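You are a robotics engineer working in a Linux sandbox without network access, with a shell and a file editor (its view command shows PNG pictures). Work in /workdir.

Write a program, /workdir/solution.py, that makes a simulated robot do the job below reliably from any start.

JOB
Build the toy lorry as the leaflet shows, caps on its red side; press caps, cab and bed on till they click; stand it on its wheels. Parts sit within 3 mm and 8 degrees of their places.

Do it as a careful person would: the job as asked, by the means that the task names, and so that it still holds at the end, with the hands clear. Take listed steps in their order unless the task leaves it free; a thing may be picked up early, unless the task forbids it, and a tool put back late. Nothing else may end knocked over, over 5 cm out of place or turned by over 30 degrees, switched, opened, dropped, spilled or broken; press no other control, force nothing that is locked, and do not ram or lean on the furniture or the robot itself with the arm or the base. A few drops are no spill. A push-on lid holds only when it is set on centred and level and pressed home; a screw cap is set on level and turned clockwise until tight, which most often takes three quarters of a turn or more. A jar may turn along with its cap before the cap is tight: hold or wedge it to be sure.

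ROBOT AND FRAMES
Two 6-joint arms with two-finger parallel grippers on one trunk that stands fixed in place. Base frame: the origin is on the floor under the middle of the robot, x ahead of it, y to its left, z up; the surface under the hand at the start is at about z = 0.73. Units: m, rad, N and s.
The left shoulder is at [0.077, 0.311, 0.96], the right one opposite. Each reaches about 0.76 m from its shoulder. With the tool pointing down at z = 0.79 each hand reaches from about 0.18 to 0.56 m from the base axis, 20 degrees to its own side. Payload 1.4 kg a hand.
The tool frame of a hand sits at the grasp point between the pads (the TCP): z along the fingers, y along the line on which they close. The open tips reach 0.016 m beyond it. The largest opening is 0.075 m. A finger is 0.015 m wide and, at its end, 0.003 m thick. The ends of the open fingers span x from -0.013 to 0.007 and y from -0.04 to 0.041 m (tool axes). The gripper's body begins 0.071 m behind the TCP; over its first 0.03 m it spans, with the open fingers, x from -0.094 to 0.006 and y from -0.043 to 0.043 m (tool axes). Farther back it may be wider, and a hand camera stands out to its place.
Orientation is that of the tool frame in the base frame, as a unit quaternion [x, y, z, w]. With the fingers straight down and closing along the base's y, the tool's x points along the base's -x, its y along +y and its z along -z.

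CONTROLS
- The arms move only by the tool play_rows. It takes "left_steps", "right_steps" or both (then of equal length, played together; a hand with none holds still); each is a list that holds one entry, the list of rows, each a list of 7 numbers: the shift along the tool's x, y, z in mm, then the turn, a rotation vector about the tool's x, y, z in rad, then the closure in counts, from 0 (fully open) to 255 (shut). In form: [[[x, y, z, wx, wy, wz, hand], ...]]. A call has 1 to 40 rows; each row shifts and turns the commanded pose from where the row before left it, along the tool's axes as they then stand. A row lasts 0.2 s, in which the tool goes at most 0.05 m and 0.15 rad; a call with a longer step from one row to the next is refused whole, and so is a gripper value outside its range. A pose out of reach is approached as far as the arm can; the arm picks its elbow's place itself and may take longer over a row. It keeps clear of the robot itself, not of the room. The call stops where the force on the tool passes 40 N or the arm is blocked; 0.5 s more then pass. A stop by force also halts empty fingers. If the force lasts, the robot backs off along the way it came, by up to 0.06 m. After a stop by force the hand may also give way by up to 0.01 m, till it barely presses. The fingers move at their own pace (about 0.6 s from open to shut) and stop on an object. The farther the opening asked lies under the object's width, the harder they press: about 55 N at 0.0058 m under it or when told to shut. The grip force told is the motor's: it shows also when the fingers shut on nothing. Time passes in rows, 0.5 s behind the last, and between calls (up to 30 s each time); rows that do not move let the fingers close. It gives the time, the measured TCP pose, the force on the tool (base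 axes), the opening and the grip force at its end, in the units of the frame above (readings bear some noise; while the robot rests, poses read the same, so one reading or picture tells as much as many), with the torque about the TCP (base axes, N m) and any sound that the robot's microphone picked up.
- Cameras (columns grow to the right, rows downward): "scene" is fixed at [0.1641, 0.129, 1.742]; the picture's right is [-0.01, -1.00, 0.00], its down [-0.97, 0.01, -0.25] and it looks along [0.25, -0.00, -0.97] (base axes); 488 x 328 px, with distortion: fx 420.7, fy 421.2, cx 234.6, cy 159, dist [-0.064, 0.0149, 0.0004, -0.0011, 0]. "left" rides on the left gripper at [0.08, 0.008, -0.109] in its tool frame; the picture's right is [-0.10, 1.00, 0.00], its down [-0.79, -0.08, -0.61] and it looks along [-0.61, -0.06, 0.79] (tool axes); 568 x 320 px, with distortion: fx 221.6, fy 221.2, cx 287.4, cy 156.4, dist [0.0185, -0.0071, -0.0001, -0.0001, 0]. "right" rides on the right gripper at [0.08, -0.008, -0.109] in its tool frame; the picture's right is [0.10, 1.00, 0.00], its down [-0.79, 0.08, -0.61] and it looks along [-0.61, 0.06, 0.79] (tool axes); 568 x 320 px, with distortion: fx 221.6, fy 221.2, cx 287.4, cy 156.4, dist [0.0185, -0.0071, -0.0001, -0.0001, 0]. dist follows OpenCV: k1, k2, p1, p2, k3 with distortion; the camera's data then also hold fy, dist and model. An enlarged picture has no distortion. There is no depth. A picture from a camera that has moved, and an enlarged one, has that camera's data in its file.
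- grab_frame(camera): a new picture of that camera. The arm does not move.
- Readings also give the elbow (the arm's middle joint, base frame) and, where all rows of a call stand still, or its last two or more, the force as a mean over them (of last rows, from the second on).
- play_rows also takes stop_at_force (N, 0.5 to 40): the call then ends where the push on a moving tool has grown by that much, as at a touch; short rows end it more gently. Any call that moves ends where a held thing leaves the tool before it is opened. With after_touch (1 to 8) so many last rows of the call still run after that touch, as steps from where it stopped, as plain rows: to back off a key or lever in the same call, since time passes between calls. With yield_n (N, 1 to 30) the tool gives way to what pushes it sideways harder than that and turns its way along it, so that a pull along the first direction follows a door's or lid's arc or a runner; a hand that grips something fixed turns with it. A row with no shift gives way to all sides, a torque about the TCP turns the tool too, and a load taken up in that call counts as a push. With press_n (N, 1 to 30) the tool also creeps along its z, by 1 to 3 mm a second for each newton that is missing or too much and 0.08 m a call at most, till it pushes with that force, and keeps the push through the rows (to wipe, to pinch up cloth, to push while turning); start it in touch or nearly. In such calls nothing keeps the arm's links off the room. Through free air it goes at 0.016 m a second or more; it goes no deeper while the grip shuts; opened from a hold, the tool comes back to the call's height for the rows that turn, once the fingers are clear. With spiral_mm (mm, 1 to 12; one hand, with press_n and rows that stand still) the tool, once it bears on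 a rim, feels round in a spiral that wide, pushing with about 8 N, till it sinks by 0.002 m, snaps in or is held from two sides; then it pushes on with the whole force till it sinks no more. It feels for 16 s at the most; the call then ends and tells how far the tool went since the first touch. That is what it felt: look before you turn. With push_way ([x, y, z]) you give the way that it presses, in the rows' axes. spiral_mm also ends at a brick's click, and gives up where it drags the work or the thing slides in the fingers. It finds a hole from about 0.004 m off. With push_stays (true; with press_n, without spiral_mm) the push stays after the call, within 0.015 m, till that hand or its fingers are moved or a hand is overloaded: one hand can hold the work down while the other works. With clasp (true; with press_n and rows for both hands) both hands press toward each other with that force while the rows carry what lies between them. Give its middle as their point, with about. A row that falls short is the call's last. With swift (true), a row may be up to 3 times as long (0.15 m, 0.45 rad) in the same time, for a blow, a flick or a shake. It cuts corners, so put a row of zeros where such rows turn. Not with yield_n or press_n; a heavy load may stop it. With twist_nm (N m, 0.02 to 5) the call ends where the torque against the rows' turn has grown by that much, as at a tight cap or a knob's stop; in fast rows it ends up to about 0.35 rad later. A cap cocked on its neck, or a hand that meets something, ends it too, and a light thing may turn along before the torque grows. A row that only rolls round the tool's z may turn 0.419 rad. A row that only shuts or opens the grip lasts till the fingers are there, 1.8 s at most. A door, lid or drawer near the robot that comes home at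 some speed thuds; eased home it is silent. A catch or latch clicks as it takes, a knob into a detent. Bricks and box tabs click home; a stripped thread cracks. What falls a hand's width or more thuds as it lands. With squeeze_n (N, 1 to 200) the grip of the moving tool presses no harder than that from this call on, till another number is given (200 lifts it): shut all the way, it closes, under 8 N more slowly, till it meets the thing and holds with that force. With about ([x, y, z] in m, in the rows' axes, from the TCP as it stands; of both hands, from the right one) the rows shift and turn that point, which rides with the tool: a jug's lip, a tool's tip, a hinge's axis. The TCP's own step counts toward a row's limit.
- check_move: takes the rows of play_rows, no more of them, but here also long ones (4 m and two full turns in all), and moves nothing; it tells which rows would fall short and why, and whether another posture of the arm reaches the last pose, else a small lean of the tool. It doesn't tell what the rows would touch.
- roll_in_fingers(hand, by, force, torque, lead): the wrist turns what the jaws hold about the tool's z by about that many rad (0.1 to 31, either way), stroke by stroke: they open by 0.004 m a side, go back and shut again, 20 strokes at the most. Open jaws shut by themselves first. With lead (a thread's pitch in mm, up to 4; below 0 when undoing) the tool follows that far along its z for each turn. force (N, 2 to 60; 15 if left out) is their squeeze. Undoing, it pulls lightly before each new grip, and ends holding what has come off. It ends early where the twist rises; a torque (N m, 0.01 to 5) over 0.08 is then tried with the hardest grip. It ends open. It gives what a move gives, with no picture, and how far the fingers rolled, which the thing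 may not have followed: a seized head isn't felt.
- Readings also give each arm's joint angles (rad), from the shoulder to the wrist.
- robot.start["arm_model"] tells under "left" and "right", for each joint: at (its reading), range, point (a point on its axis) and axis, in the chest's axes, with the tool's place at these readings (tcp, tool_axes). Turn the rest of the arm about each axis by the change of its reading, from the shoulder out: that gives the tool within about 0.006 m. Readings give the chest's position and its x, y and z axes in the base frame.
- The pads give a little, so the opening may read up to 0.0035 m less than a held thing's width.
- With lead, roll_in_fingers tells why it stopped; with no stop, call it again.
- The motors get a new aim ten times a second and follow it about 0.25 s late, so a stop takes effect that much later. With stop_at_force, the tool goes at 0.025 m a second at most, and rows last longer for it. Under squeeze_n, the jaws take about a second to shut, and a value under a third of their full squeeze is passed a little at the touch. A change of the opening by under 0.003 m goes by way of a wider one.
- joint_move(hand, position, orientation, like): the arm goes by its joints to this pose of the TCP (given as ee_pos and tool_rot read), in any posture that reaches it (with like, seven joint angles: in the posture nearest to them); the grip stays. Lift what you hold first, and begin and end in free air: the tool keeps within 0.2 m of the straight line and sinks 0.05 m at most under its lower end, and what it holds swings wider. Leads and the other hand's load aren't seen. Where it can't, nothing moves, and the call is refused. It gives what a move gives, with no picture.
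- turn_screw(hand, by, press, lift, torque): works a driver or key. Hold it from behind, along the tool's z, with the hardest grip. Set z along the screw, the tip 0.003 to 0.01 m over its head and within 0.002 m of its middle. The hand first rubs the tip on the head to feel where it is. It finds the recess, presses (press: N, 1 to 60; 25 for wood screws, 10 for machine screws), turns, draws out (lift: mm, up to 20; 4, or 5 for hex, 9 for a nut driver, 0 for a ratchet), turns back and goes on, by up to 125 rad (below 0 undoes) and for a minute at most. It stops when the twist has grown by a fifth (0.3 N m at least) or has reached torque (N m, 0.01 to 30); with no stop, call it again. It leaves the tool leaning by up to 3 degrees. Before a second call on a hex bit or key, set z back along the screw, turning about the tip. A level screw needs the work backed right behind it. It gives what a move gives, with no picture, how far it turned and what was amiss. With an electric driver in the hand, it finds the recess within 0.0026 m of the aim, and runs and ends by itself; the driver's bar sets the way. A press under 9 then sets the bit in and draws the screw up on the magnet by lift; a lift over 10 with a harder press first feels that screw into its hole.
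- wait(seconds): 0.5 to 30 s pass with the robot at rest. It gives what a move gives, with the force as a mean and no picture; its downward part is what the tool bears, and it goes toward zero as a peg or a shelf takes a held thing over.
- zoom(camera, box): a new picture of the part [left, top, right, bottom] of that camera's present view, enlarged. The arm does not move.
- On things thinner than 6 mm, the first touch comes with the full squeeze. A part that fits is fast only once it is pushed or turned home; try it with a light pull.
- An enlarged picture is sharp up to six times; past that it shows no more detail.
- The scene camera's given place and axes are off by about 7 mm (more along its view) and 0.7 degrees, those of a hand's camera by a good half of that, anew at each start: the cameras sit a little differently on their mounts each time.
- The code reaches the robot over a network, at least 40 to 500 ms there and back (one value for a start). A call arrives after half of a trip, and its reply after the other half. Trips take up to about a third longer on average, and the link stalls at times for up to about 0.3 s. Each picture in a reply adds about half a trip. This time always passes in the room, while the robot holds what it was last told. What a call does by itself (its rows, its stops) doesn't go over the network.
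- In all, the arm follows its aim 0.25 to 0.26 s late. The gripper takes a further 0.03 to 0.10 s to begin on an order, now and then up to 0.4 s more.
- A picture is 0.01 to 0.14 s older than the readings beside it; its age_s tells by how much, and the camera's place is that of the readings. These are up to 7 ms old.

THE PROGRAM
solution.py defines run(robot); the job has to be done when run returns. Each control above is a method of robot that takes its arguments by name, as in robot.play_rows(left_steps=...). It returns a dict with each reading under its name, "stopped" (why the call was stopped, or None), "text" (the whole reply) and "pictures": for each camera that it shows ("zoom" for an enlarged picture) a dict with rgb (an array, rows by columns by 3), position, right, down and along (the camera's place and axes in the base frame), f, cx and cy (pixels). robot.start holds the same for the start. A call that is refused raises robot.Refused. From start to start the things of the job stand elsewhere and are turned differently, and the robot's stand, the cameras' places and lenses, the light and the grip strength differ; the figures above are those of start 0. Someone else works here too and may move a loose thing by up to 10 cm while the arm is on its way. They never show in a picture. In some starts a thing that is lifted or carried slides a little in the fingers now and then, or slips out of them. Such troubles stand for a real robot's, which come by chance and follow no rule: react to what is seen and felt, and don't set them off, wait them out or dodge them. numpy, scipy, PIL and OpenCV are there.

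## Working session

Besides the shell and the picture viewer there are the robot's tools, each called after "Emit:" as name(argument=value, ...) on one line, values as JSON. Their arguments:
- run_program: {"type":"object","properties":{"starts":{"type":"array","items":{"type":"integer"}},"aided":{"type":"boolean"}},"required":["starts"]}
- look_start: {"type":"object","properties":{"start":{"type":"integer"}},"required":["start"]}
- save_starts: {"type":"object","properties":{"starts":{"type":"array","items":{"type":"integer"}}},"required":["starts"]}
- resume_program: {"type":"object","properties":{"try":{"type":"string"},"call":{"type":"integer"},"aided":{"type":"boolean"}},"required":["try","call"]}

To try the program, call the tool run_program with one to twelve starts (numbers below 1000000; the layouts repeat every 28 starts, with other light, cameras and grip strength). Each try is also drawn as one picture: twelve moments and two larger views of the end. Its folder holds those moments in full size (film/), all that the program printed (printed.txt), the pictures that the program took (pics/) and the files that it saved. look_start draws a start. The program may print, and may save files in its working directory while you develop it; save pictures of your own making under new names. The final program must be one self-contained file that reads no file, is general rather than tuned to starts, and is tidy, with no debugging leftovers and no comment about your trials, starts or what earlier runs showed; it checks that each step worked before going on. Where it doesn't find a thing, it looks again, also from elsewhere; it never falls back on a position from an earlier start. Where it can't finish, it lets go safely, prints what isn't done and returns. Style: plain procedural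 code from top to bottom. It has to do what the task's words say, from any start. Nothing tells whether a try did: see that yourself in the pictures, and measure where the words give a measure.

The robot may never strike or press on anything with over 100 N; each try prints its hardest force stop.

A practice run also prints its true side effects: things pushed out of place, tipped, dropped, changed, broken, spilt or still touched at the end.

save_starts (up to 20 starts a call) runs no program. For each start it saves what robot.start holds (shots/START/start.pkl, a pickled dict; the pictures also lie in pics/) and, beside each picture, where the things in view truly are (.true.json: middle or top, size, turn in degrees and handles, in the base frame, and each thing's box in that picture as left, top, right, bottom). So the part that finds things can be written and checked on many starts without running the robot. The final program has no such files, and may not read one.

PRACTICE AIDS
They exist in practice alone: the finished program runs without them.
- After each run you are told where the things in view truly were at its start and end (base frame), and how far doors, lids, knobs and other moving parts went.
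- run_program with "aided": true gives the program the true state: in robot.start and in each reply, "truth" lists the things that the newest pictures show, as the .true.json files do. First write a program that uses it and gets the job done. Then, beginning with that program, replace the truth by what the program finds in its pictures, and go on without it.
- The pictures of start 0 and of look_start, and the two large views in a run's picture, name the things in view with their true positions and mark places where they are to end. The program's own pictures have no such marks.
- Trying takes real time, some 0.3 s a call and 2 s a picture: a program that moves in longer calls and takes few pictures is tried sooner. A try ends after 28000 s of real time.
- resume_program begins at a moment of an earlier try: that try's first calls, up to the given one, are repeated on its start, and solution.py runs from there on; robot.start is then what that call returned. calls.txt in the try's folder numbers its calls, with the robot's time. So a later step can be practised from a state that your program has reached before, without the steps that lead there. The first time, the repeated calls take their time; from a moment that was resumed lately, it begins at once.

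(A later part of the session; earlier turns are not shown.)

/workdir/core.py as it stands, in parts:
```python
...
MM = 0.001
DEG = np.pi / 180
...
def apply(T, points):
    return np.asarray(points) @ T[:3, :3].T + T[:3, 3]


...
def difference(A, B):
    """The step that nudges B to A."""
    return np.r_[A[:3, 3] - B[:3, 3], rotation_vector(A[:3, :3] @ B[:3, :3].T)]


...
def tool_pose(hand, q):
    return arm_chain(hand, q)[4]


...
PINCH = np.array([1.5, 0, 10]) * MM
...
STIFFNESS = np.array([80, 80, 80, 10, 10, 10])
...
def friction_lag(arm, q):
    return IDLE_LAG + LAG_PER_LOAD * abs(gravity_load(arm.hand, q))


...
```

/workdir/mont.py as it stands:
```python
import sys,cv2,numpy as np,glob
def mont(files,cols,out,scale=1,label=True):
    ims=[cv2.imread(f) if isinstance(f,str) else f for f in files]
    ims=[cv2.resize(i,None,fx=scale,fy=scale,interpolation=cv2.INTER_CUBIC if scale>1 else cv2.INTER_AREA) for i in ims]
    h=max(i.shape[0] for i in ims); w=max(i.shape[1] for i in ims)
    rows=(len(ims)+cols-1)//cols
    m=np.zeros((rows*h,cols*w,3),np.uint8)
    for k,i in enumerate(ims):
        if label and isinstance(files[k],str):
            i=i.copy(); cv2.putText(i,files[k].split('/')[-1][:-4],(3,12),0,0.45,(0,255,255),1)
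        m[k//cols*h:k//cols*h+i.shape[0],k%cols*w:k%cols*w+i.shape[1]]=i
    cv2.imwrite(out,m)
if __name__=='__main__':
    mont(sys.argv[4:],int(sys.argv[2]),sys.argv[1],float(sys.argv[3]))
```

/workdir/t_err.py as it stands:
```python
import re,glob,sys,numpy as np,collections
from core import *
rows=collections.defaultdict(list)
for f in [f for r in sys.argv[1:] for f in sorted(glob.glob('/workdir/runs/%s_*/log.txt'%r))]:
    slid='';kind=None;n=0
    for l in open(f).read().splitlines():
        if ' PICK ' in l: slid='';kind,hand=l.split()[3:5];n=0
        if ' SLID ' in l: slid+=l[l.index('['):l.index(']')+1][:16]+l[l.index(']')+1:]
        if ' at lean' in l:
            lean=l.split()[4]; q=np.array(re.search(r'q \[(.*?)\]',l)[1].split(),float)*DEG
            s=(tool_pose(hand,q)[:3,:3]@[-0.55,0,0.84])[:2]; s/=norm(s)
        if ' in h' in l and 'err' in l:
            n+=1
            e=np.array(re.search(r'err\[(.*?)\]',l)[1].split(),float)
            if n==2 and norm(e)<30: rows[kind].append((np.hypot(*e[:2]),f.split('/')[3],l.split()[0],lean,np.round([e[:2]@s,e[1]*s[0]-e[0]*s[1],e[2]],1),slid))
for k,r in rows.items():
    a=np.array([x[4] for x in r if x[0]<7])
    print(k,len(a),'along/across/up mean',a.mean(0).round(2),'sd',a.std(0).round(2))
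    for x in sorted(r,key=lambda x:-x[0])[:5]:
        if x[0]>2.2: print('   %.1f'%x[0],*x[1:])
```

Emit:
run_program(starts=[13,14], aided=true)

```text
start 13: the program ran to its end; ended at 559 s after 461 calls; force stops 0; side effects: none; picture: runs/027_start13/film.png
truly, at the start (base frame, m): lorry chassis middle [0.492, 0.143, 0.742], turned -132.0 degrees; steel axle middle [0.45, -0.035, 0.799], turned -90.0 degrees; toy wheel middle [0.37, 0.238, 0.737], turned -11.0 degrees; short spacer middle [0.623, 0.23, 0.737], turned 90.0 degrees; toy wheel middle [0.304, -0.035, 0.737], turned -104.0 degrees; short spacer middle [0.318, 0.339, 0.737], turned -167.0 degrees; steel axle middle [0.45, -0.145, 0.799], turned -90.0 degrees; toy wheel middle [0.201, 0.007, 0.737], turned -176.0 degrees; short spacer middle [0.285, -0.099, 0.737], turned -148.0 degrees; toy wheel middle [0.361, 0.124, 0.737], turned -132.0 degrees; short spacer middle [0.411, 0.018, 0.737], turned -177.0 degrees; red cap middle [0.367, -0.349, 0.737], turned 73.0 degrees; red cap middle [0.359, -0.13, 0.737], turned 50.0 degrees; lorry cab middle [0.304, -0.233, 0.755], turned -62.0 degrees; load bed middle [0.51, -0.361, 0.744], turned 151.0 degrees; leaflet middle [0.693, -0.036, 0.863], turned -94.0 degrees
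truly, at the end (base frame, m): lorry chassis middle [0.33, 0.053, 0.758], turned -119.0 degrees; steel axle middle [0.303, 0.006, 0.755], turned 61.0 degrees; toy wheel middle [0.32, 0.123, 0.756], turned 60.0 degrees; short spacer middle [0.332, 0.116, 0.755], turned -120.0 degrees; toy wheel middle [0.396, 0.08, 0.756], turned 60.0 degrees; short spacer middle [0.277, 0.02, 0.755], turned -119.0 degrees; steel axle middle [0.358, 0.101, 0.755], turned 60.0 degrees; toy wheel middle [0.265, 0.027, 0.756], turned -120.0 degrees; short spacer middle [0.383, 0.087, 0.755], turned -120.0 degrees; toy wheel middle [0.341, -0.016, 0.756], turned -95.0 degrees; short spacer middle [0.329, -0.009, 0.755], turned -119.0 degrees; red cap middle [0.307, 0.13, 0.755], turned -119.0 degrees; lorry cab middle [0.304, 0.007, 0.789], turned -120.0 degrees; load bed middle [0.347, 0.082, 0.778], turned -119.0 degrees
The lorry is built and stands on its wheels.

start 14: the program ran to its end; ended at 746 s after 503 calls; force stops 0; side effects: none; picture: runs/027_start14/film.png
truly, at the start (base frame, m): lorry chassis middle [0.36, 0.179, 0.742], turned 91.0 degrees; steel axle middle [0.5, 0.115, 0.799], turned -90.0 degrees; toy wheel middle [0.257, 0.422, 0.737], turned 177.0 degrees; short spacer middle [0.432, 0.231, 0.737], turned -130.0 degrees; toy wheel middle [0.508, 0.283, 0.737], turned -156.0 degrees; short spacer middle [0.354, 0.042, 0.737], turned -146.0 degrees; steel axle middle [0.5, 0.005, 0.799], turned -90.0 degrees; toy wheel middle [0.464, 0.44, 0.737], turned 108.0 degrees; short spacer middle [0.307, 0.299, 0.737], turned 116.0 degrees; toy wheel middle [0.377, 0.448, 0.737], turned 21.0 degrees; red cap middle [0.38, -0.154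, 0.737], turned 130.0 degrees; red cap middle [0.484, -0.153, 0.737], turned -113.0 degrees; lorry cab middle [0.566, -0.087, 0.755], turned 126.0 degrees; load bed middle [0.33, -0.041, 0.744], turned 63.0 degrees
truly, at the end (base frame, m): lorry chassis middle [0.345, 0.113, 0.758], turned 178.0 degrees; steel axle middle [0.29, 0.114, 0.755], turned -2.0 degrees; short spacer middle [0.4, 0.14, 0.755], turned -2.0 degrees; toy wheel middle [0.398, 0.066, 0.756], turned -2.0 degrees; short spacer middle [0.399, 0.08, 0.755], turned -2.0 degrees; steel axle middle [0.399, 0.11, 0.755], turned -2.0 degrees; toy wheel middle [0.288, 0.07, 0.756], turned 178.0 degrees; short spacer middle [0.29, 0.143, 0.755], turned -2.0 degrees; toy wheel middle [0.401, 0.154, 0.756], turned -2.0 degrees; red cap middle [0.401, 0.168, 0.755], turned 178.0 degrees; red cap middle [0.291, 0.172, 0.755], turned -2.0 degrees; lorry cab middle [0.291, 0.114, 0.789], turned 178.0 degrees; load bed middle [0.377, 0.112, 0.778], turned -2.0 degrees
The lorry is built and stands on its wheels.
```

Emit:
run_program(starts=[15,16,17,18,19,20], aided=true)

```text
start 15: the program ran to its end; ended at 797 s after 590 calls; force stops 0; side effects: none; picture: runs/028_start15/film.png
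truly, at the start (base frame, m): lorry chassis middle [0.345, 0.061, 0.742], turned 98.0 degrees; steel axle middle [0.6, 0.165, 0.799], turned -90.0 degrees; toy wheel middle [0.513, 0.471, 0.737], turned 42.0 degrees; short spacer middle [0.344, 0.174, 0.737], turned -61.0 degrees; toy wheel middle [0.457, 0.334, 0.737], turned -57.0 degrees; short spacer middle [0.528, 0.299, 0.737], turned 4.0 degrees; steel axle middle [0.6, 0.055, 0.799], turned -90.0 degrees; toy wheel middle [0.415, 0.246, 0.737], turned 107.0 degrees; short spacer middle [0.437, 0.185, 0.737], turned 130.0 degrees; toy wheel middle [0.715, 0.384, 0.737], turned -45.0 degrees; short spacer middle [0.39, 0.35, 0.737], turned 135.0 degrees; red cap middle [0.323, -0.059, 0.737], turned -8.0 degrees; red cap middle [0.602, -0.093, 0.737], turned 55.0 degrees; lorry cab middle [0.549, -0.069, 0.755], turned -99.0 degrees; load bed middle [0.482, 0.079, 0.744], turned 114.0 degrees
truly, at the end (base frame, m): lorry chassis middle [0.431, 0.176, 0.758], turned -122.0 degrees; steel axle middle [0.401, 0.129, 0.755], turned 58.0 degrees; toy wheel middle [0.364, 0.153, 0.756], turned -122.0 degrees; short spacer middle [0.436, 0.238, 0.755], turned -122.0 degrees; toy wheel middle [0.439, 0.106, 0.756], turned 58.0 degrees; short spacer middle [0.427, 0.114, 0.755], turned -122.0 degrees; steel axle middle [0.461, 0.222, 0.755], turned 58.0 degrees; toy wheel middle [0.498, 0.199, 0.756], turned -122.0 degrees; short spacer middle [0.486, 0.206, 0.755], turned -122.0 degrees; toy wheel middle [0.424, 0.245, 0.756], turned 58.0 degrees; short spacer middle [0.376, 0.145, 0.755], turned -122.0 degrees; red cap middle [0.412, 0.253, 0.755], turned -122.0 degrees; red cap middle [0.352, 0.16, 0.755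], turned 58.0 degrees; lorry cab middle [0.403, 0.131, 0.789], turned -122.0 degrees; load bed middle [0.449, 0.204, 0.778], turned -122.0 degrees
Setback: the cap is not where it was.
Setback: the cap is not where it was.
The lorry is built and stands on its wheels.

start 16: the program ran to its end; ended at 739 s after 541 calls; force stops 0; side effects: none; picture: runs/028_start16/film.png
truly, at the start (base frame, m): lorry chassis middle [0.356, -0.294, 0.742], turned 167.0 degrees; steel axle middle [0.55, -0.035, 0.799], turned -90.0 degrees; toy wheel middle [0.398, -0.068, 0.737], turned -109.0 degrees; toy wheel middle [0.526, 0.086, 0.737], turned 131.0 degrees; short spacer middle [0.6, -0.078, 0.737], turned -130.0 degrees; steel axle middle [0.55, -0.145, 0.799], turned -90.0 degrees; toy wheel middle [0.554, 0.287, 0.737], turned 157.0 degrees; short spacer middle [0.388, 0.02, 0.737], turned 101.0 degrees; toy wheel middle [0.393, -0.173, 0.737], turned 167.0 degrees; short spacer middle [0.333, 0.014, 0.737], turned -30.0 degrees; red cap middle [0.477, -0.045, 0.737], turned -80.0 degrees; red cap middle [0.324, -0.436, 0.737], turned -119.0 degrees; lorry cab middle [0.52, -0.398, 0.755], turned 7.0 degrees; load bed middle [0.578, -0.292, 0.744], turned -163.0 degrees
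truly, at the end (base frame, m): lorry chassis middle [0.395, -0.024, 0.758], turned 90.0 degrees; steel axle middle [0.394, 0.031, 0.755], turned -90.0 degrees; toy wheel middle [0.35, 0.031, 0.756], turned -90.0 degrees; short spacer middle [0.424, 0.031, 0.755], turned 89.0 degrees; toy wheel middle [0.438, -0.08, 0.756], turned 90.0 degrees; short spacer middle [0.365, 0.03, 0.755], turned -90.0 degrees; steel axle middle [0.394, -0.08, 0.755], turned -90.0 degrees; toy wheel middle [0.438, 0.031, 0.756], turned 90.0 degrees; short spacer middle [0.365, -0.08, 0.755], turned 90.0 degrees; toy wheel middle [0.35, -0.08, 0.756], turned 90.0 degrees; short spacer middle [0.424, -0.079, 0.755], turned -90.0 degrees; red cap middle [0.453, -0.08, 0.755], turned -90.0 degrees; red cap middle [0.453, 0.031, 0.755], turned -90.0 degrees; lorry cab middle [0.395, 0.029, 0.789], turned 90.0 degrees; load bed middle [0.395, -0.057, 0.778], turned -90.0 degrees
The lorry is built and stands on its wheels.

start 17: the program ran to its end; ended at 615 s after 534 calls; force stops 0; side effects: none; picture: runs/028_start17/film.png
truly, at the start (base frame, m): lorry chassis middle [0.367, 0.095, 0.742], turned 80.0 degrees; steel axle middle [0.5, 0.115, 0.799], turned -90.0 degrees; toy wheel middle [0.381, -0.041, 0.737], turned 173.0 degrees; short spacer middle [0.251, -0.03, 0.737], turned 22.0 degrees; toy wheel middle [0.582, 0.099, 0.737], turned -179.0 degrees; short spacer middle [0.295, 0.395, 0.737], turned 118.0 degrees; steel axle middle [0.5, 0.005, 0.799], turned -90.0 degrees; toy wheel middle [0.338, 0.277, 0.737], turned 125.0 degrees; short spacer middle [0.509, 0.478, 0.737], turned -116.0 degrees; toy wheel middle [0.658, 0.298, 0.737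], turned 95.0 degrees; short spacer middle [0.554, 0.213, 0.737], turned -41.0 degrees; red cap middle [0.587, -0.088, 0.737], turned 179.0 degrees; red cap middle [0.559, 0.047, 0.737], turned -64.0 degrees; lorry cab middle [0.411, -0.242, 0.755], turned 113.0 degrees; load bed middle [0.307, -0.138, 0.744], turned 172.0 degrees; leaflet middle [0.728, 0.023, 0.863], turned -90.0 degrees
truly, at the end (base frame, m): lorry chassis middle [0.342, 0.047, 0.758], turned 89.0 degrees; steel axle middle [0.343, 0.102, 0.755], turned -91.0 degrees; toy wheel middle [0.297, -0.007, 0.756], turned 89.0 degrees; short spacer middle [0.313, 0.103, 0.755], turned 89.0 degrees; toy wheel middle [0.385, -0.008, 0.756], turned 89.0 degrees; short spacer middle [0.371, -0.008, 0.755], turned 89.0 degrees; steel axle middle [0.341, -0.008, 0.755], turned -91.0 degrees; toy wheel middle [0.299, 0.104, 0.756], turned 89.0 degrees; short spacer middle [0.372, 0.102, 0.755], turned -93.0 degrees; toy wheel middle [0.386, 0.102, 0.756], turned 89.0 degrees; short spacer middle [0.311, -0.007, 0.755], turned -91.0 degrees; red cap middle [0.399, -0.009, 0.755], turned 89.0 degrees; red cap middle [0.401, 0.101, 0.755], turned -91.0 degrees; lorry cab middle [0.343, 0.1, 0.789], turned 89.0 degrees; load bed middle [0.341, 0.014, 0.778], turned -91.0 degrees
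The lorry is built and stands on its wheels.

start 18: the program ran to its end; ended at 2024 s after 1250 calls; force stops 2, the hardest at 42 N; side effects: none; picture: runs/028_start18/film.png
truly, at the start (base frame, m): lorry chassis middle [0.395, -0.018, 0.742], turned 7.0 degrees; steel axle middle [0.55, -0.035, 0.799], turned -90.0 degrees; toy wheel middle [0.576, 0.222, 0.737], turned 12.0 degrees; short spacer middle [0.712, 0.174, 0.737], turned 56.0 degrees; toy wheel middle [0.388, -0.228, 0.737], turned -177.0 degrees; short spacer middle [0.621, 0.022, 0.737], turned -91.0 degrees; steel axle middle [0.55, -0.145, 0.799], turned -90.0 degrees; toy wheel middle [0.446, 0.142, 0.737], turned -147.0 degrees; toy wheel middle [0.414, 0.312, 0.737], turned 149.0 degrees; short spacer middle [0.425, 0.07, 0.737], turned -57.0 degrees; red cap middle [0.544, -0.267, 0.737], turned 123.0 degrees; red cap middle [0.492, -0.36, 0.737], turned 136.0 degrees; lorry cab middle [0.473, -0.137, 0.755], turned 92.0 degrees; load bed middle [0.31, -0.356, 0.744], turned -62.0 degrees
truly, at the end (base frame, m): lorry chassis middle [0.553, -0.094, 0.803], turned 87.0 degrees; toy wheel middle [0.557, -0.151, 0.842], turned -31.0 degrees; short spacer middle [0.561, -0.042, 0.837], turned 40.0 degrees; toy wheel middle [0.551, -0.146, 0.756], turned -178.0 degrees; short spacer middle [0.558, -0.037, 0.779], turned -90.0 degrees; steel axle middle [0.554, -0.149, 0.799], turned -90.0 degrees; toy wheel middle [0.557, -0.035, 0.765], turned -168.0 degrees; toy wheel middle [0.562, -0.043, 0.85], turned 112.0 degrees; short spacer middle [0.552, -0.147, 0.77], turned -89.0 degrees; red cap middle [0.557, -0.152, 0.857], turned 139.0 degrees; red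 cap middle [0.563, -0.045, 0.868], turned 173.0 degrees; lorry cab middle [0.473, -0.137, 0.755], turned 91.0 degrees; load bed middle [0.31, -0.356, 0.744], turned -62.0 degrees; leaflet middle [0.79, -0.216, 0.863], turned -82.0 degrees
Setback: stopped in row 6 (left hand): the force on the tool passed its limit at 40 N (the readings are from after the stop); the commanded pose is now the measured one.
Setback: the chassis has slipped out of the fingers.
Setback: no chassis is to be seen.
Setback: stopped in row 2 (right hand): the force on the tool passed its limit at 42 N (the readings are from after the stop); the commanded pose is now the measured one.
Setback: the fingers missed the cab.

start 19: the program ran to its end; ended at 704 s after 546 calls; force stops 0; side effects: none; picture: runs/028_start19/film.png
truly, at the start (base frame, m): lorry chassis middle [0.351, -0.075, 0.742], turned -68.0 degrees; steel axle middle [0.55, 0.015, 0.799], turned -90.0 degrees; toy wheel middle [0.633, 0.012, 0.737], turned 32.0 degrees; short spacer middle [0.55, 0.185, 0.737], turned 165.0 degrees; toy wheel middle [0.47, -0.02, 0.737], turned 158.0 degrees; short spacer middle [0.48, 0.067, 0.737], turned 118.0 degrees; steel axle middle [0.55, -0.095, 0.799], turned -90.0 degrees; toy wheel middle [0.726, 0.234, 0.737], turned -163.0 degrees; short spacer middle [0.524, 0.15, 0.737], turned 36.0 degrees; toy wheel middle [0.335, 0.176, 0.737], turned -33.0 degrees; short spacer middle [0.568, 0.15, 0.737], turned -116.0 degrees; red cap middle [0.475, -0.183, 0.737], turned -55.0 degrees; red cap middle [0.454, -0.137, 0.737], turned -116.0 degrees; lorry cab middle [0.306, -0.327, 0.755], turned -72.0 degrees; load bed middle [0.592, -0.278, 0.744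], turned 67.0 degrees
truly, at the end (base frame, m): lorry chassis middle [0.377, -0.004, 0.758], turned 90.0 degrees; steel axle middle [0.376, 0.051, 0.755], turned -90.0 degrees; toy wheel middle [0.333, 0.052, 0.756], turned 90.0 degrees; short spacer middle [0.406, 0.051, 0.755], turned 90.0 degrees; toy wheel middle [0.332, -0.058, 0.756], turned 90.0 degrees; short spacer middle [0.347, -0.058, 0.755], turned 90.0 degrees; steel axle middle [0.376, -0.059, 0.755], turned -90.0 degrees; toy wheel middle [0.42, 0.051, 0.756], turned -90.0 degrees; short spacer middle [0.347, 0.051, 0.755], turned 90.0 degrees; toy wheel middle [0.42, -0.059, 0.756], turned -90.0 degrees; short spacer middle [0.406, -0.059, 0.755], turned -90.0 degrees; red cap middle [0.435, 0.051, 0.755], turned -90.0 degrees; red cap middle [0.435, -0.059, 0.755], turned -90.0 degrees; lorry cab middle [0.377, 0.049, 0.789], turned 90.0 degrees; load bed middle [0.377, -0.037, 0.778], turned 90.0 degrees
Setback: the chassis does not show under the fingers.
The lorry is built and stands on its wheels.

start 20: the program ran to its end; ended at 1884 s after 1250 calls; force stops 2, the hardest at 40 N; side effects: none; picture: runs/028_start20/film.png
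truly, at the start (base frame, m): lorry chassis middle [0.404, -0.313, 0.742], turned 44.0 degrees; steel axle middle [0.576, -0.06, 0.799], turned -135.0 degrees; toy wheel middle [0.64, -0.005, 0.737], turned -69.0 degrees; short spacer middle [0.531, 0.079, 0.737], turned 10.0 degrees; toy wheel middle [0.623, -0.122, 0.737], turned -100.0 degrees; steel axle middle [0.499, -0.138, 0.799], turned -135.0 degrees; toy wheel middle [0.484, 0.16, 0.737], turned 22.0 degrees; short spacer middle [0.739, 0.075, 0.737], turned -65.0 degrees; toy wheel middle [0.67, 0.328, 0.737], turned -118.0 degrees; short spacer middle [0.751, -0.026, 0.737], turned 143.0 degrees; red cap middle [0.361, -0.249, 0.737], turned 19.0 degrees; lorry cab middle [0.397, 0.006, 0.755], turned 10.0 degrees; load bed middle [0.263, -0.303, 0.744], turned -118.0 degrees; leaflet middle [0.751, -0.229, 0.863], turned -139.0 degrees
truly, at the end (base frame, m): lorry chassis middle [0.535, -0.097, 0.798], turned 45.0 degrees; steel axle middle [0.576, -0.06, 0.799], turned -135.0 degrees; toy wheel middle [0.498, -0.138, 0.755], turned -12.0 degrees; short spacer middle [0.576, -0.06, 0.769], turned -15.0 degrees; toy wheel middle [0.277, -0.043, 0.737], turned -86.0 degrees; toy wheel middle [0.484, 0.16, 0.737], turned 22.0 degrees; short spacer middle [0.739, 0.075, 0.737], turned -65.0 degrees; toy wheel middle [0.576, -0.06, 0.755], turned -134.0 degrees; short spacer middle [0.751, -0.026, 0.737], turned 143.0 degrees; red cap middle [0.186, -0.121, 0.737], turned 178.0 degrees; red cap middle [0.361, -0.249, 0.737], turned 19.0 degrees; lorry cab middle [0.397, 0.006, 0.755], turned 10.0 degrees; load bed middle [0.263, -0.303, 0.744], turned -118.0 degrees
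Setback: stopped in row 2 (right hand): the force on the tool passed its limit at 40 N (the readings are from after the stop); the commanded pose is now the measured one.
Setback: no hand can bring a spacer to its place.
Setback: no hand can bring a spacer to its place.
Setback: no hand can bring a spacer to its place.
Setback: stopped in row 2 (left hand): the force on the tool passed its limit at 40 N (the readings are from after the stop); the commanded pose is now the measured one.
Setback: no hand can bring a spacer to its place.
Setback: no hand can bring a spacer to its place.
```

```bash
cd /workdir && OMP_NUM_THREADS=1 python3 t_err.py 027 028; grep "STEP\|MOVE\|SETBACK\|STOPPED\|HEARD\|SURVEY\|look_for\|NOTICED" runs/028_start18/log.txt | cut -c1-210 | head -80
```

```text
wheel 30 along/across/up mean [ 0.4   0.2  -0.31] sd [0.6  0.43 0.63]
spacer 30 along/across/up mean [ 0.29  0.27 -0.22] sd [0.82 0.4  0.53]
   2.4 028_start19 154 30 [ 2.4 -0.3 -1.1] 
chassis 8 along/across/up mean [0.39 0.35 0.08] sd [1.37 0.8  0.87]
   2.2 027_start13 178 90 [-0.2  2.2  0. ] 
cap 14 along/across/up mean [ 0.66 -0.03 -0.14] sd [0.56 0.3  0.35]
cab 6 along/across/up mean [-0.18 -0.18  0.18] sd [0.56 0.3  0.46]
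bed 6 along/across/up mean [-0.18 -0.1  -0.08] sd [0.75 0.7  0.47]
   3     3 STEP 0 g cpu 0
  36    51 SURVEY whe12(375,-225) cab18(458,-133) bed10(299,-355) cha20(379,-15) jig18(535,-84) whe12(392,318) whe13(556,229) whe15(427,148) lea0(680,-218 up[-0.  1.  0.]) spa6(693,183) spa6(596,-5) spa8(407,75
  36    51 STEP 1 bring_near cpu 12
  36    51 MOVE cost 7.9 ('spacer', 'table') cpu 1
  62   104 STEP 2 fit_on_axle wheel 0 0.0 cpu 23
  62   104 MOVE cost 3.6 ('wheel', 'axle') cpu 2
  93   155  look_for wheel True [ 0. -0. -0.] whe+0.93/0.7 axl+0.91/0.2
  93   155 STEP 3 fit_on_axle wheel 1 0.0 cpu 29
  93   155 MOVE cost 3.6 ('wheel', 'axle') cpu 3
 109   180 NOTICED spacer [607.1  29.   -0.1] [-0.  0.  1.] 17 (1.0, 0.48, 0.67)
 136   225  look_for wheel True [-0.  0. -0.] whe+0.92/2.1 axl+0.86/0.7 spa+1.00/0.4
 136   225 STEP 4 fit_on_axle spacer 0 0.014 cpu 36
 136   225 MOVE cost 2.1 ('spacer', 'axle') cpu 4
 170   279  look_for spacer True [-0.1 -0.2 14.1] whe+0.94/1.6 axl+0.95/1.5 spa+1.00/1.2
 170   279 STEP 5 fit_on_axle spacer 1 0.014 cpu 44
 170   279 MOVE cost 3.9 ('spacer', 'axle') cpu 2
 193   314 NOTICED cap [ 470.4 -310.2   -0. ] [ 0. -0.  1.] 1 (1.0, 0.19, 1.0)
 193   314 NOTICED cap [ 516.3 -224.6   -0. ] [ 0. -0.  1.] 1 (1.0, 0.18, 1.0)
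 240   375  look_for spacer True [ 0.   0.1 14. ] whe+0.98/1.7 axl+0.86/0.9 spa+0.83/0.4
 240   375 STEP 6 fit_chassis 0.028 cpu 54
 240   375 MOVE cost 20.0 ('chassis', 'jig') cpu 0
 270   423  look_for chassis True [-0.3 -9.  68.2] cha+0.75/5.0 whe+0.91/1.5 axl+0.89/0.7
 270   423 STEP 7 fit_on_axle spacer 0 0.07200000000000001 cpu 62
 270   423 MOVE cost 2.1 ('spacer', 'axle') cpu 1
 274   438 NOTICED spacer [567.3 209.3  -0.1] [-0.  0.  1.] 1 (0.75, 0.01, 0.67)
 305   477  look_for spacer True [ 0.2  0.  72.1] cha+0.94/0.7 axl+0.94/0.9 spa+1.00/1.0
 305   477 STEP 8 fit_on_axle spacer 1 0.07200000000000001 cpu 68
 305   477 MOVE cost 5.1 ('spacer', 'axle') cpu 0
 335   522  look_for spacer True [-0.2  0.2 72. ] cha+0.99/3.1 axl+0.90/0.2 spa+0.96/1.2
 335   522 STEP 9 fit_on_axle wheel 0 0.08600000000000001 cpu 73
 335   522 MOVE cost 5.9 ('wheel', 'axle') cpu 1
 350   544 NOTICED cap [ 496.  -399.7    0. ] [ 0. -0.  1.] 1 (1.0, 0.19, 1.0)
 350   544 NOTICED cap [ 551.  -292.5    0. ] [ 0. -0.  1.] 1 (1.0, 0.14, 1.0)
 367   565  look_for wheel True [-0.1 -0.1 85.8] cha+1.00/0.8 whe+0.99/2.6 axl+0.87/2.0 cap+0.96/0.8
 367   565 STEP 10 fit_on_axle wheel 1 0.08600000000000001 cpu 78
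 367   565 MOVE cost 2.9 ('wheel', 'axle') cpu 1
 382   589 NOTICED cap [ 539.4 -500.7    0. ] [-0.  0.  1.] 1 (0.75, 0.08, 1.0)
 382   589 NOTICED cap [ 603.3 -375.     0. ] [0. 0. 1.] 1 (1.0, 0.19, 1.0)
 409   622  look_for wheel True [-0.2 -0.1 85.8] cha+0.91/2.8 whe+0.98/2.8 axl+0.93/0.9
 409   622 STEP 11 fit_on_axle cap 0 0.1015 cpu 85
 409   622 MOVE cost 2.0 ('cap', 'axle') cpu 0
 435   660 HEARD heard: snap
 440   667 STEP 12 fit_on_axle cap 1 0.1015 cpu 89
 443   674 NOTICED cap [ 483.3 -361.    -0. ] [-0.  0.  1.] 1 (0.92, 0.02, 1.0)
 444   674 MOVE cost 2.2 ('cap', 'axle') cpu 0
 472   714 HEARD heard: snap
 477   721 STEP 13 stand_lorry cpu 93
 477   721 MOVE cost 22.1 ('chassis', 'table') cpu 4
 496   759 STOPPED stopped in row 6 (left hand): the force on the tool passed its limit at 40 N (the readings are from after the stop); the commanded pose is now the measured one
 496   759 HEARD heard: pop, pop
 496   759 SETBACK stopped in row 6 (left hand): the force on the tool passed its limit at 40 N (the readings are from after the stop); the commanded pose is now the measured one
 497   762 STOPPED stopped in row 5 (left hand): the held thing left the tool; the commanded pose is now the measured one
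 497   762 SETBACK the chassis has slipped out of the fingers
 498   767 HEARD heard: snap
 537   833 NOTICED wheel [ 624.8 -290.3    0. ] [-0. -0.  1.] 1 (0.78, 0.02, 0.6)
 537   833 NOTICED cap [ 619.8 -220.6   -0. ] [-0. -0.  1.] 1 (0.75, 0.01, 0.67)
 585   918 NOTICED spacer [576.7 -43.1  -0.1] [-0. -0.  1.] 1 (0.75, 0.0, 0.67)
 587   918 NOTICED spacer [577.  -43.7  -0.1] [-0. -0.  1.] 1 (0.75, 0.01, 0.71)
 589   918 NOTICED spacer [576.9 -43.5  -0.1] [-0.  0.  1.] 1 (0.75, 0.02, 0.71)
 605   944 NOTICED spacer [ 211.1 -287.5   -0.1] [-0.  0.  1.] 1 (0.75, 0.04, 1.0)
 616   962 NOTICED spacer [565.6  17.2  -0.1] [-0.  0.  1.] 1 (0.78, 0.03, 0.75)
 640   997 NOTICED spacer [590.2 -48.5  -0.1] [0. 0. 1.] 1 (0.8, 0.01, 0.83)
 669  1035 SETBACK no chassis is to be seen
 680  1056 NOTICED spacer [577.9 138.3  -0.1] [-0.  0.  1.] 1 (0.83, 0.03, 1.0)
 754  1188 NOTICED spacer [576.6 -43.7  -0.1] [0. 0. 1.] 1 (0.78, 0.0, 0.75)
 756  1188 NOTICED spacer [576.1 -43.   -0.1] [-0. -0.  1.] 1 (0.83, 0.02, 0.71)
 758  1188 NOTICED spacer [575.9 -42.9  -0.1] [-0.  0.  1.] 1 (0.92, 0.03, 0.71)
 807  1267 NOTICED spacer [589.8 -48.4  -0.1] [0. 0. 1.] 1 (0.9, 0.01, 0.83)
 834  1306 NOTICED chassis [ 198.5 -555.7   15.5] [-0.  0.  1.] 1 (0.75, 0.11, 1.0)
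 837  1306 STEP 14 fit_on_deck cab cpu 142
 848  1329 NOTICED spacer [566.1  17.8  -0.1] [-0.  0.  1.] 1 (0.78, 0.02, 0.75)
 948  1520 NOTICED spacer [576.1 -43.8  -0.1] [-0.  0.  1.] 1 (0.78, 0.0, 0.75)
 951  1520 NOTICED spacer [575.7 -43.9  -0.1] [-0.  0.  1.] 1 (0.75, 0.02, 0.71)
 958  1532 NOTICED spacer [588.7 -48.2  -0.1] [0. 0. 1.] 1 (0.9, 0.01, 0.83)
 993  1585 MOVE cost 2.8 ('cab', 'chassis') cpu 0
1011  1617 STOPPED stopped in row 2 (right hand): the force on the tool passed its limit at 42 N (the readings are from after the stop); the commanded pose is now the measured one
1011  1617 SETBACK stopped in row 2 (right hand): the force on the tool passed its limit at 42 N (the readings are from after the stop); the commanded pose is now the measured one
1119  1805 NOTICED spacer [575.9 -42.3  -0.1] [-0. -0.  1.] 1 (0.78, 0.01, 0.75)
1128  1817 NOTICED spacer [588.1 -47.4  -0.1] [0. 0. 1.] 1 (0.8, 0.01, 0.83)
1163  1870 MOVE cost 5.1 ('cab', 'chassis') cpu 0
```

View /workdir/runs/028_start18/film.png

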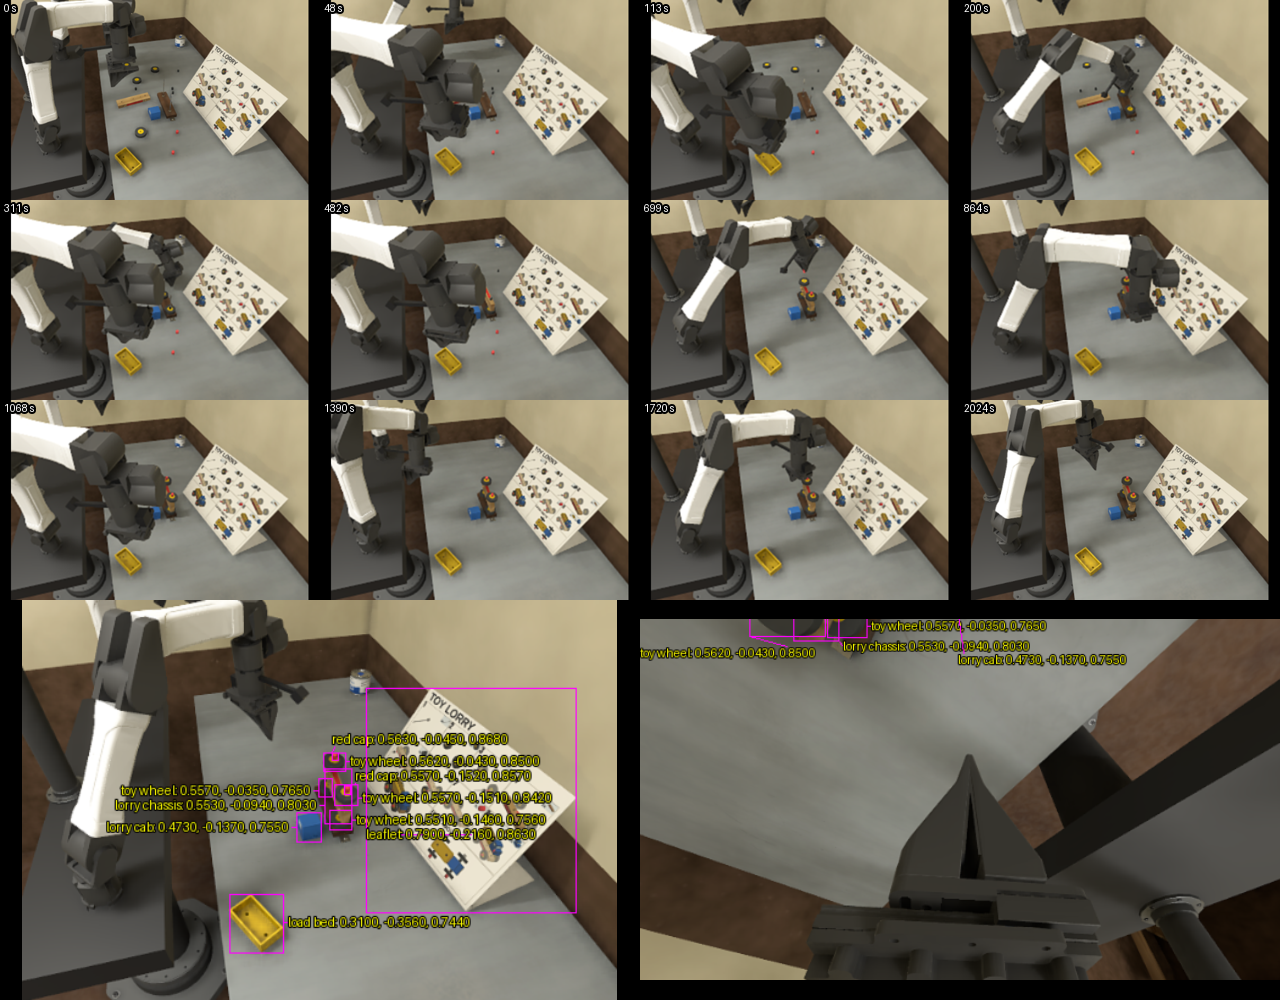

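```bash
cd /workdir && awk '($1>=477 && $1<=499)' runs/028_start18/log.txt | cut -c1-220; grep -A14 "^49[3-7] play" runs/028_start18/texts.txt | grep "play_rows\|left_ee_pos\|left_contact\|left_moment\|left_width\|left_tool" | cut -c1-120;  python3 mont.py v/m.png 3 0.6 $(ls runs/028_start18/o04[89][0-9].jpg | tail -6)
```

```text
 477   721 STEP 13 stand_lorry cpu 93
 477   721 MOVE cost 22.1 ('chassis', 'table') cpu 4
 477   721 PICK chassis left [546.8 -86.4 798. ] up [-0. -1.  0.] dir 223.0 gripcost 0.0 w44
 480   736  at lean 89 q [-53.  55. 111. -81. -52. -89.] | cha+0.91/2.8 jig+1.00/2.5 whe+0.94/2.0 cap+0.82/1.1 whe+0.92/0.8 whe+1.00/2.6 cap+0.93/0.3
 481   736  check True tool z 149 | cha+0.88/1.9 jig+0.99/2.1 whe+0.91/0.5 cap+0.97/1.3 whe+0.98/0.5 whe+0.80/0.5 cap+0.86/0.7
 483   740  check True tool z 109 | cha+0.88/1.4 whe+0.98/0.9 spa+1.00/0.9 spa+1.00/0.3 whe+0.91/1.2 cap+1.00/0.6 whe+0.97/0.9 spa+1.00/0.3 whe+0.68/2.2 cap+1.00/0.9
 485   743 NUDGED chassis [-4.7 -5.4 -3.1 -0.1  0.2 -0.9] 0.85/4.5 -> 0.83/2.2
 485   743 NUDGED cap [ 3.9  5.2  1.7 -0.3 -0.2  0.7] 1.00/4.7 -> 1.00/1.6
 485   743  check True tool z 69 | cab+0.37/1.5 cha+0.83/2.2 spa+0.92/0.2 whe+1.00/0.8 cap+1.00/1.6 spa+1.00/0.1 whe+1.00/3.8
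 487   745 NUDGED chassis [-1.1 -1.5 -2.3 -0.1  0.2 -0.2] 0.86/5.5 -> 0.86/1.3
 487   745  check True tool z 69 | cha+0.86/1.4 spa+0.92/0.9 whe+1.00/1.2 cap+1.00/1.9 spa+1.00/0.6 whe+1.00/2.1
 491   751  settled 4 [-0.2  0.5 -1.5]
 492   751  check True tool z 67 | cha+0.77/2.5 spa+0.92/0.2 whe+0.97/2.9 spa+1.00/0.6
 492   751  settled 0 [-0.8 -0.3  0.9]
 495   756  held 43.7 [-0.7 -0.1  0.2] [ 0.3 -1.8  0. ] (0.89, 2.58, 0.53)
 495   756 PUT chassis on table
 496   759 STOPPED stopped in row 6 (left hand): the force on the tool passed its limit at 40 N (the readings are from after the stop); the commanded pose is now the measured one
 496   759 HEARD heard: pop, pop
 496   759 SETBACK stopped in row 6 (left hand): the force on the tool passed its limit at 40 N (the readings are from after the stop); the commanded pose is now the measured one
 496   759 PUT chassis on table
 497   762 STOPPED stopped in row 5 (left hand): the held thing left the tool; the commanded pose is now the measured one
 497   762 SETBACK the chassis has slipped out of the fingers
 498   767 HEARD heard: snap
493 play_rows {} t: 753.9
left_ee_pos: [0.5168, -0.0918, 0.8248]
left_tool_rot: [0.492, -0.478, 0.533, -0.496]
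left_contact_force: [-0.5, 0.6, 0.3]
left_moment: [-0.04, -0.01, -0.02]
left_width: 0.0434
494 play_rows {} t: 755.7
left_ee_pos: [0.5169, -0.0968, 0.8313]
left_tool_rot: [-0.481, 0.516, -0.513, 0.489]
left_contact_force: [11.5, -10.0, -10.7]
left_moment: [-0.5, -0.75, 0.16]
left_width: 0.0437
496 play_rows {} t: 759.3
left_ee_pos: [0.5104, -0.1093, 0.8456]
left_tool_rot: [-0.473, 0.636, -0.425, 0.438]
left_contact_force: [-1.2, 2.0, -5.9]
left_moment: [-0.65, -1.34, -0.1]
left_width: 0.044
497 play_rows {} t: 761.6
left_ee_pos: [0.5125, -0.1099, 0.9414]
left_tool_rot: [-0.479, 0.622, -0.436, 0.441]
left_contact_force: [-1.6, 0.6, -0.4]
left_moment: [-0.08, -0.08, -0.01]
left_width: 0.0
```

View /workdir/v/m.png

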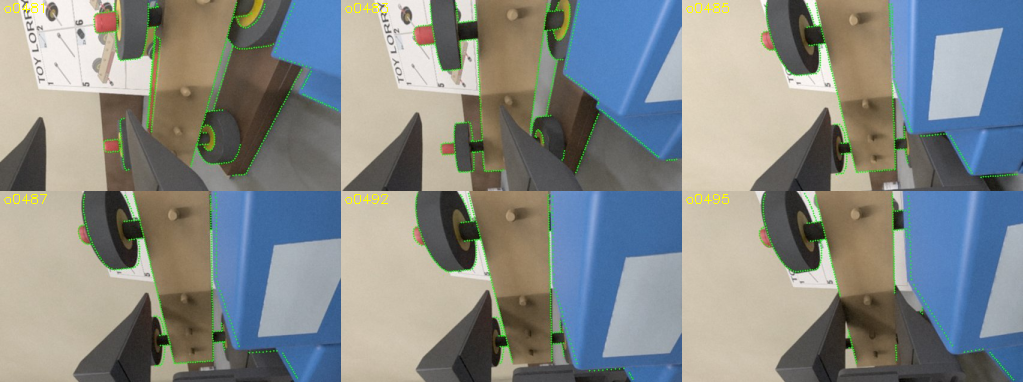

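```bash
cd /workdir && cat > v/t2.py <<'EOF'
import glob,re,sys
sys.path.insert(0,'/workdir')
from core import *
np.set_printoptions(precision=1,suppress=True,linewidth=200)
for f in sorted(glob.glob('/workdir/runs/02[1-9]*/log.txt')+glob.glob('/workdir/runs/03*/log.txt')):
    L=open(f).read().splitlines(); d=f[:-8]
    try: M={int(l.split()[0]):np.array(l.split(),float) for l in open(d+'/moves.txt')}
    except Exception: continue
    on=False
    for l in L:
        if 'STEP' in l: on='stand_lorry' in l
        if on and ' held ' in l:
            c=int(l.split()[0])-1; m=M.get(c)
            if m is None: continue
            hand='left' if m[1] else 'right'; q0,a0,a2,a,q,F=m[4:10],m[10:16],m[16:22],m[22:28],m[28:34],m[34:37]
            dd=difference(tool_pose(hand,q),tool_pose(hand,q0)); da=difference(tool_pose(hand,a),tool_pose(hand,a0))
            print(d[-12:],c,hand,'moved',dd[:3]/MM,dd[3:]/DEG,'aim',da[:3]/MM,'F',F,'F0',M.get(c-1,m)[34:37])
EOF
python3 v/t2.py
```

```text
/021_start10 524 left moved [ 1.3 -2.8 11.7] [ 2.8  2.4 -1.7] aim [ 0.6 -0.8 43.5] F [ 2.  -2.6 -4.3] F0 [-0.3  0.9  0.3]
s/021_start2 477 left moved [-1.6  1.2 16.7] [ 2.8  2.2 -1. ] aim [-0.1  0.2 45.8] F [ 0.9 -2.2 -2.9] F0 [0.  0.4 0. ]
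s/022_start2 457 left moved [-0.   1.3 17.6] [ 2.6  2.  -0.6] aim [-0.   0.  45.1] F [ 0.6 -1.3 -3. ] F0 [-0.3  1.2  0.3]
s/022_start3 541 left moved [ 0.3  2.6 18.2] [ 1.2  2.  -0.4] aim [ 0.7 -0.7 43.9] F [-0.4 -1.1 -4. ] F0 [-0.4 -0.2  1.1]
s/022_start7 473 left moved [-0.6  1.3 24. ] [ 0.6  1.4 -0.8] aim [ 1.7 -1.5 43.4] F [ 1.8 -1.9 -4.2] F0 [-0.4 -0.6  0.2]
s/025_start8 506 left moved [-2.5  3.1 16.2] [ 2.3  2.8 -0.9] aim [-0.1  0.1 48.3] F [ 0.8 -1.5 -3.3] F0 [-1.3  0.9  0.6]
s/026_start1 789 right moved [-0.4  1.8  6.2] [-3.9  3.1  1.7] aim [ 0.   0.1 42.9] F [ 4.8  5.7 -7.4] F0 [0.3 0.  0.5]
/026_start11 433 right moved [-2.1 -2.1 58.6] [-0.5  0.7  0.1] aim [-0.  -0.  66.7] F [ 0.   0.1 -1.8] F0 [ 0.6  2.  -1.4]
/026_start11 461 right moved [ 4.4 -1.   5.6] [-2.   4.2 -2.9] aim [-0.7 -0.3 30.7] F [11.4  8.1 -8.2] F0 [1.1 0.5 0. ]
/026_start12 551 left moved [ 1.7 -2.8  8.2] [ 3.3  3.1 -2.8] aim [ 0.1 -0.1 46.5] F [ 4.7 -4.2 -6.8] F0 [-1.1  0.5  1.7]
/026_start13 423 left moved [ 0.8  0.6 16.2] [ 2.   1.5 -1.5] aim [-0.2  0.4 35.4] F [ 0.6 -1.8 -3.7] F0 [-0.2 -1.1  0.2]
/026_start37 416 right moved [ 0.  -3.6 18.6] [-1.8  2.   0.7] aim [ 0.7  1.  46.1] F [ 0.7  1.3 -4.1] F0 [ 0.4 -0.2  0.7]
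s/026_start5 454 left moved [-1.4  3.1 18.4] [ 2.5  2.1 -0.8] aim [ 0.5 -0.6 44.3] F [ 0.7 -1.5 -3.6] F0 [-0.9  0.6  1.2]
s/026_start6 535 right moved [-1.3 -3.  18.8] [-1.9  1.9  0.4] aim [-1.  -1.4 39.6] F [ 0.1  0.9 -4.5] F0 [ 0.2 -0.4  0. ]
/027_start13 388 left moved [-0.2  2.1 23.2] [ 1.7  0.9 -0.5] aim [-0.4  0.8 33. ] F [ 1.5 -2.6 -4.5] F0 [-0.5 -0.3  0.7]
/027_start14 424 right moved [-1.7 -2.9 18.2] [-2.4  1.8  0.8] aim [-0.7 -1.  34.3] F [ 1.   0.5 -3.6] F0 [ 0.9  0.6 -0.3]
/028_start15 472 left moved [-2.2  1.7 41. ] [ 0.4  0.3 -0.1] aim [-0.5  0.3 44.5] F [ 1.8 -1.4 -0.7] F0 [ 0.1 -1.4 -0.2]
/028_start15 498 left moved [-3.7  2.5 16.2] [ 1.8  3.3 -0.6] aim [ 0.6 -0.4 45.4] F [ 0.1 -0.2 -2.1] F0 [-0.2 -0.3 -0.1]
/028_start16 449 left moved [ 0.   2.9 14.1] [ 1.6  2.4 -0.6] aim [-3.7  4.3 27.5] F [ 2.5 -2.9 -5.3] F0 [0.3 0.8 0.2]
/028_start17 462 right moved [-3.  -3.5 18.4] [-2.   1.9  0.3] aim [-0.5 -0.7 30.7] F [ 0.8  0.6 -4.1] F0 [ 0.8  0.6 -0.3]
/028_start18 494 left moved [ 0.1 -5.   6.5] [ 3.6  3.  -2. ] aim [-3.   3.5 25. ] F [ 11.5 -10.  -10.7] F0 [-0.5  0.6  0.3]
/028_start19 465 left moved [-0.9  1.5 17.8] [ 1.5  2.2 -1.2] aim [ 1.1 -1.3 47. ] F [ 0.8 -1.4 -3.4] F0 [-1.2  1.1  0.5]
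```

```bash
cd /workdir && cat > v/t2.py <<'EOF'
import glob,re,sys,collections
sys.path.insert(0,'/workdir')
from core import *
np.set_printoptions(precision=2,suppress=True,linewidth=200)
R=collections.defaultdict(list)
class A: pass
for f in sorted(glob.glob('/workdir/runs/02[2-9]*/log.txt')):
    L=open(f).read().splitlines(); d=f[:-8]
    M={int(l.split()[0]):np.array(l.split(),float) for l in open(d+'/moves.txt')}
    lorry=False; kind=None
    for l in L:
        if 'STEP' in l: lorry='stand_lorry' in l
        if ' PICK ' in l: kind=l.split()[3]; kind='lorry' if lorry and kind=='chassis' else kind; held=False
        if ' held ' in l: held=True
        if kind and held and (' at lean' in l or (' in h' in l and l.split()[3] in('h32','h106','h29'))):
            m=M.get(int(l.split()[0])-1)
            if m is None or not m[3]: continue
            hand='left' if m[1] else 'right'; q0,a0,a2,a,q,F=m[4:10],m[10:16],m[16:22],m[22:28],m[28:34],m[34:37]
            lev=np.array([(apply(tool_pose(hand,q+1e-5*e),PINCH)-apply(tool_pose(hand,q),PINCH))[2]/1e-5 for e in np.eye(6)])
            arm=A(); arm.hand=hand
            R[kind,' at lean' in l].append((lev/STIFFNESS,a-q,np.sign(a-a2)*friction_lag(arm,q),F))
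for k,r in sorted(R.items()):
    X=np.array([x[0] for x in r]); Y=np.array([x[1] for x in r]); S=np.array([x[2] for x in r])
    co=np.linalg.lstsq(np.c_[X[:,1:5].ravel(),S[:,1:5].ravel()],Y[:,1:5].ravel(),rcond=None)[0]
    per=[(X[:,j]@(Y[:,j]-co[1]*S[:,j]))/(X[:,j]@X[:,j]) for j in range(1,5)]
    print(k,len(r),'W,lagscale',co,'per joint',np.array(per),'res mrad',1e3*(Y-co[0]*X-co[1]*S).std(0),'Fz',np.mean([x[3][2] for x in r]).round(2))
EOF
python3 v/t2.py
```

```text
('bed', False) 23 W,lagscale [0.38 0.94] per joint [-0.33  0.47  0.68  1.63] res mrad [3.94 8.33 8.14 6.16 6.04 5.53] Fz 0.12
('bed', True) 22 W,lagscale [0.67 1.12] per joint [0.5  2.13 0.01 1.52] res mrad [3.61 5.05 7.24 7.65 4.21 4.57] Fz -0.4
('cab', False) 19 W,lagscale [0.53 0.89] per joint [-0.   -0.16  1.26  3.49] res mrad [4.15 8.24 9.55 7.36 7.41 4.79] Fz -0.01
('cab', True) 18 W,lagscale [0.96 1.  ] per joint [1.22 0.82 0.56 1.79] res mrad [3.09 4.96 7.78 6.2  4.09 4.33] Fz -0.64
('cap', False) 44 W,lagscale [0.5  0.95] per joint [0.78 0.23 0.39 3.17] res mrad [ 3.44 15.13 17.37 11.01  5.51  6.71] Fz 0.46
('cap', True) 44 W,lagscale [0.25 1.17] per joint [0.65 0.3  0.01 1.28] res mrad [ 3.51 15.7  26.77 14.9   4.44  5.29] Fz -0.57
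('chassis', False) 32 W,lagscale [0.94 1.1 ] per joint [-0.76  2.83  1.13  0.14] res mrad [ 4.03  9.12 13.04  9.76  5.8   8.19] Fz 0.28
('chassis', True) 32 W,lagscale [0.77 0.94] per joint [0.77 2.25 0.67 2.79] res mrad [3.44 7.9  8.07 9.24 6.48 8.59] Fz 0.28
('lorry', False) 17 W,lagscale [1.55 1.09] per joint [1.08 1.27 2.26 2.24] res mrad [ 4.47  8.36 11.16  6.39  5.76  6.81] Fz -1.54
('lorry', True) 17 W,lagscale [2.72 1.17] per joint [2.23 5.11 2.63 2.19] res mrad [ 5.24  6.18 11.96  8.12  4.2   4.59] Fz -1.61
('spacer', False) 7 W,lagscale [0.2  1.01] per joint [-0.57 -0.11  0.5   2.07] res mrad [4.24 6.48 7.9  8.04 6.2  3.19] Fz 0.34
('spacer', True) 97 W,lagscale [0.06 0.94] per joint [ 0.22  0.72 -0.18  0.05] res mrad [ 3.4   8.89 19.36 12.71  4.24  6.92] Fz -0.65
('wheel', False) 10 W,lagscale [0.35 1.03] per joint [-1.09  1.86  0.52  0.72] res mrad [3.09 7.82 9.49 6.84 5.68 3.91] Fz 0.34
('wheel', True) 109 W,lagscale [0.36 1.07] per joint [0.48 1.2  0.08 0.72] res mrad [ 4.06 11.07 20.97 12.95  6.12  6.94] Fz -0.69
```

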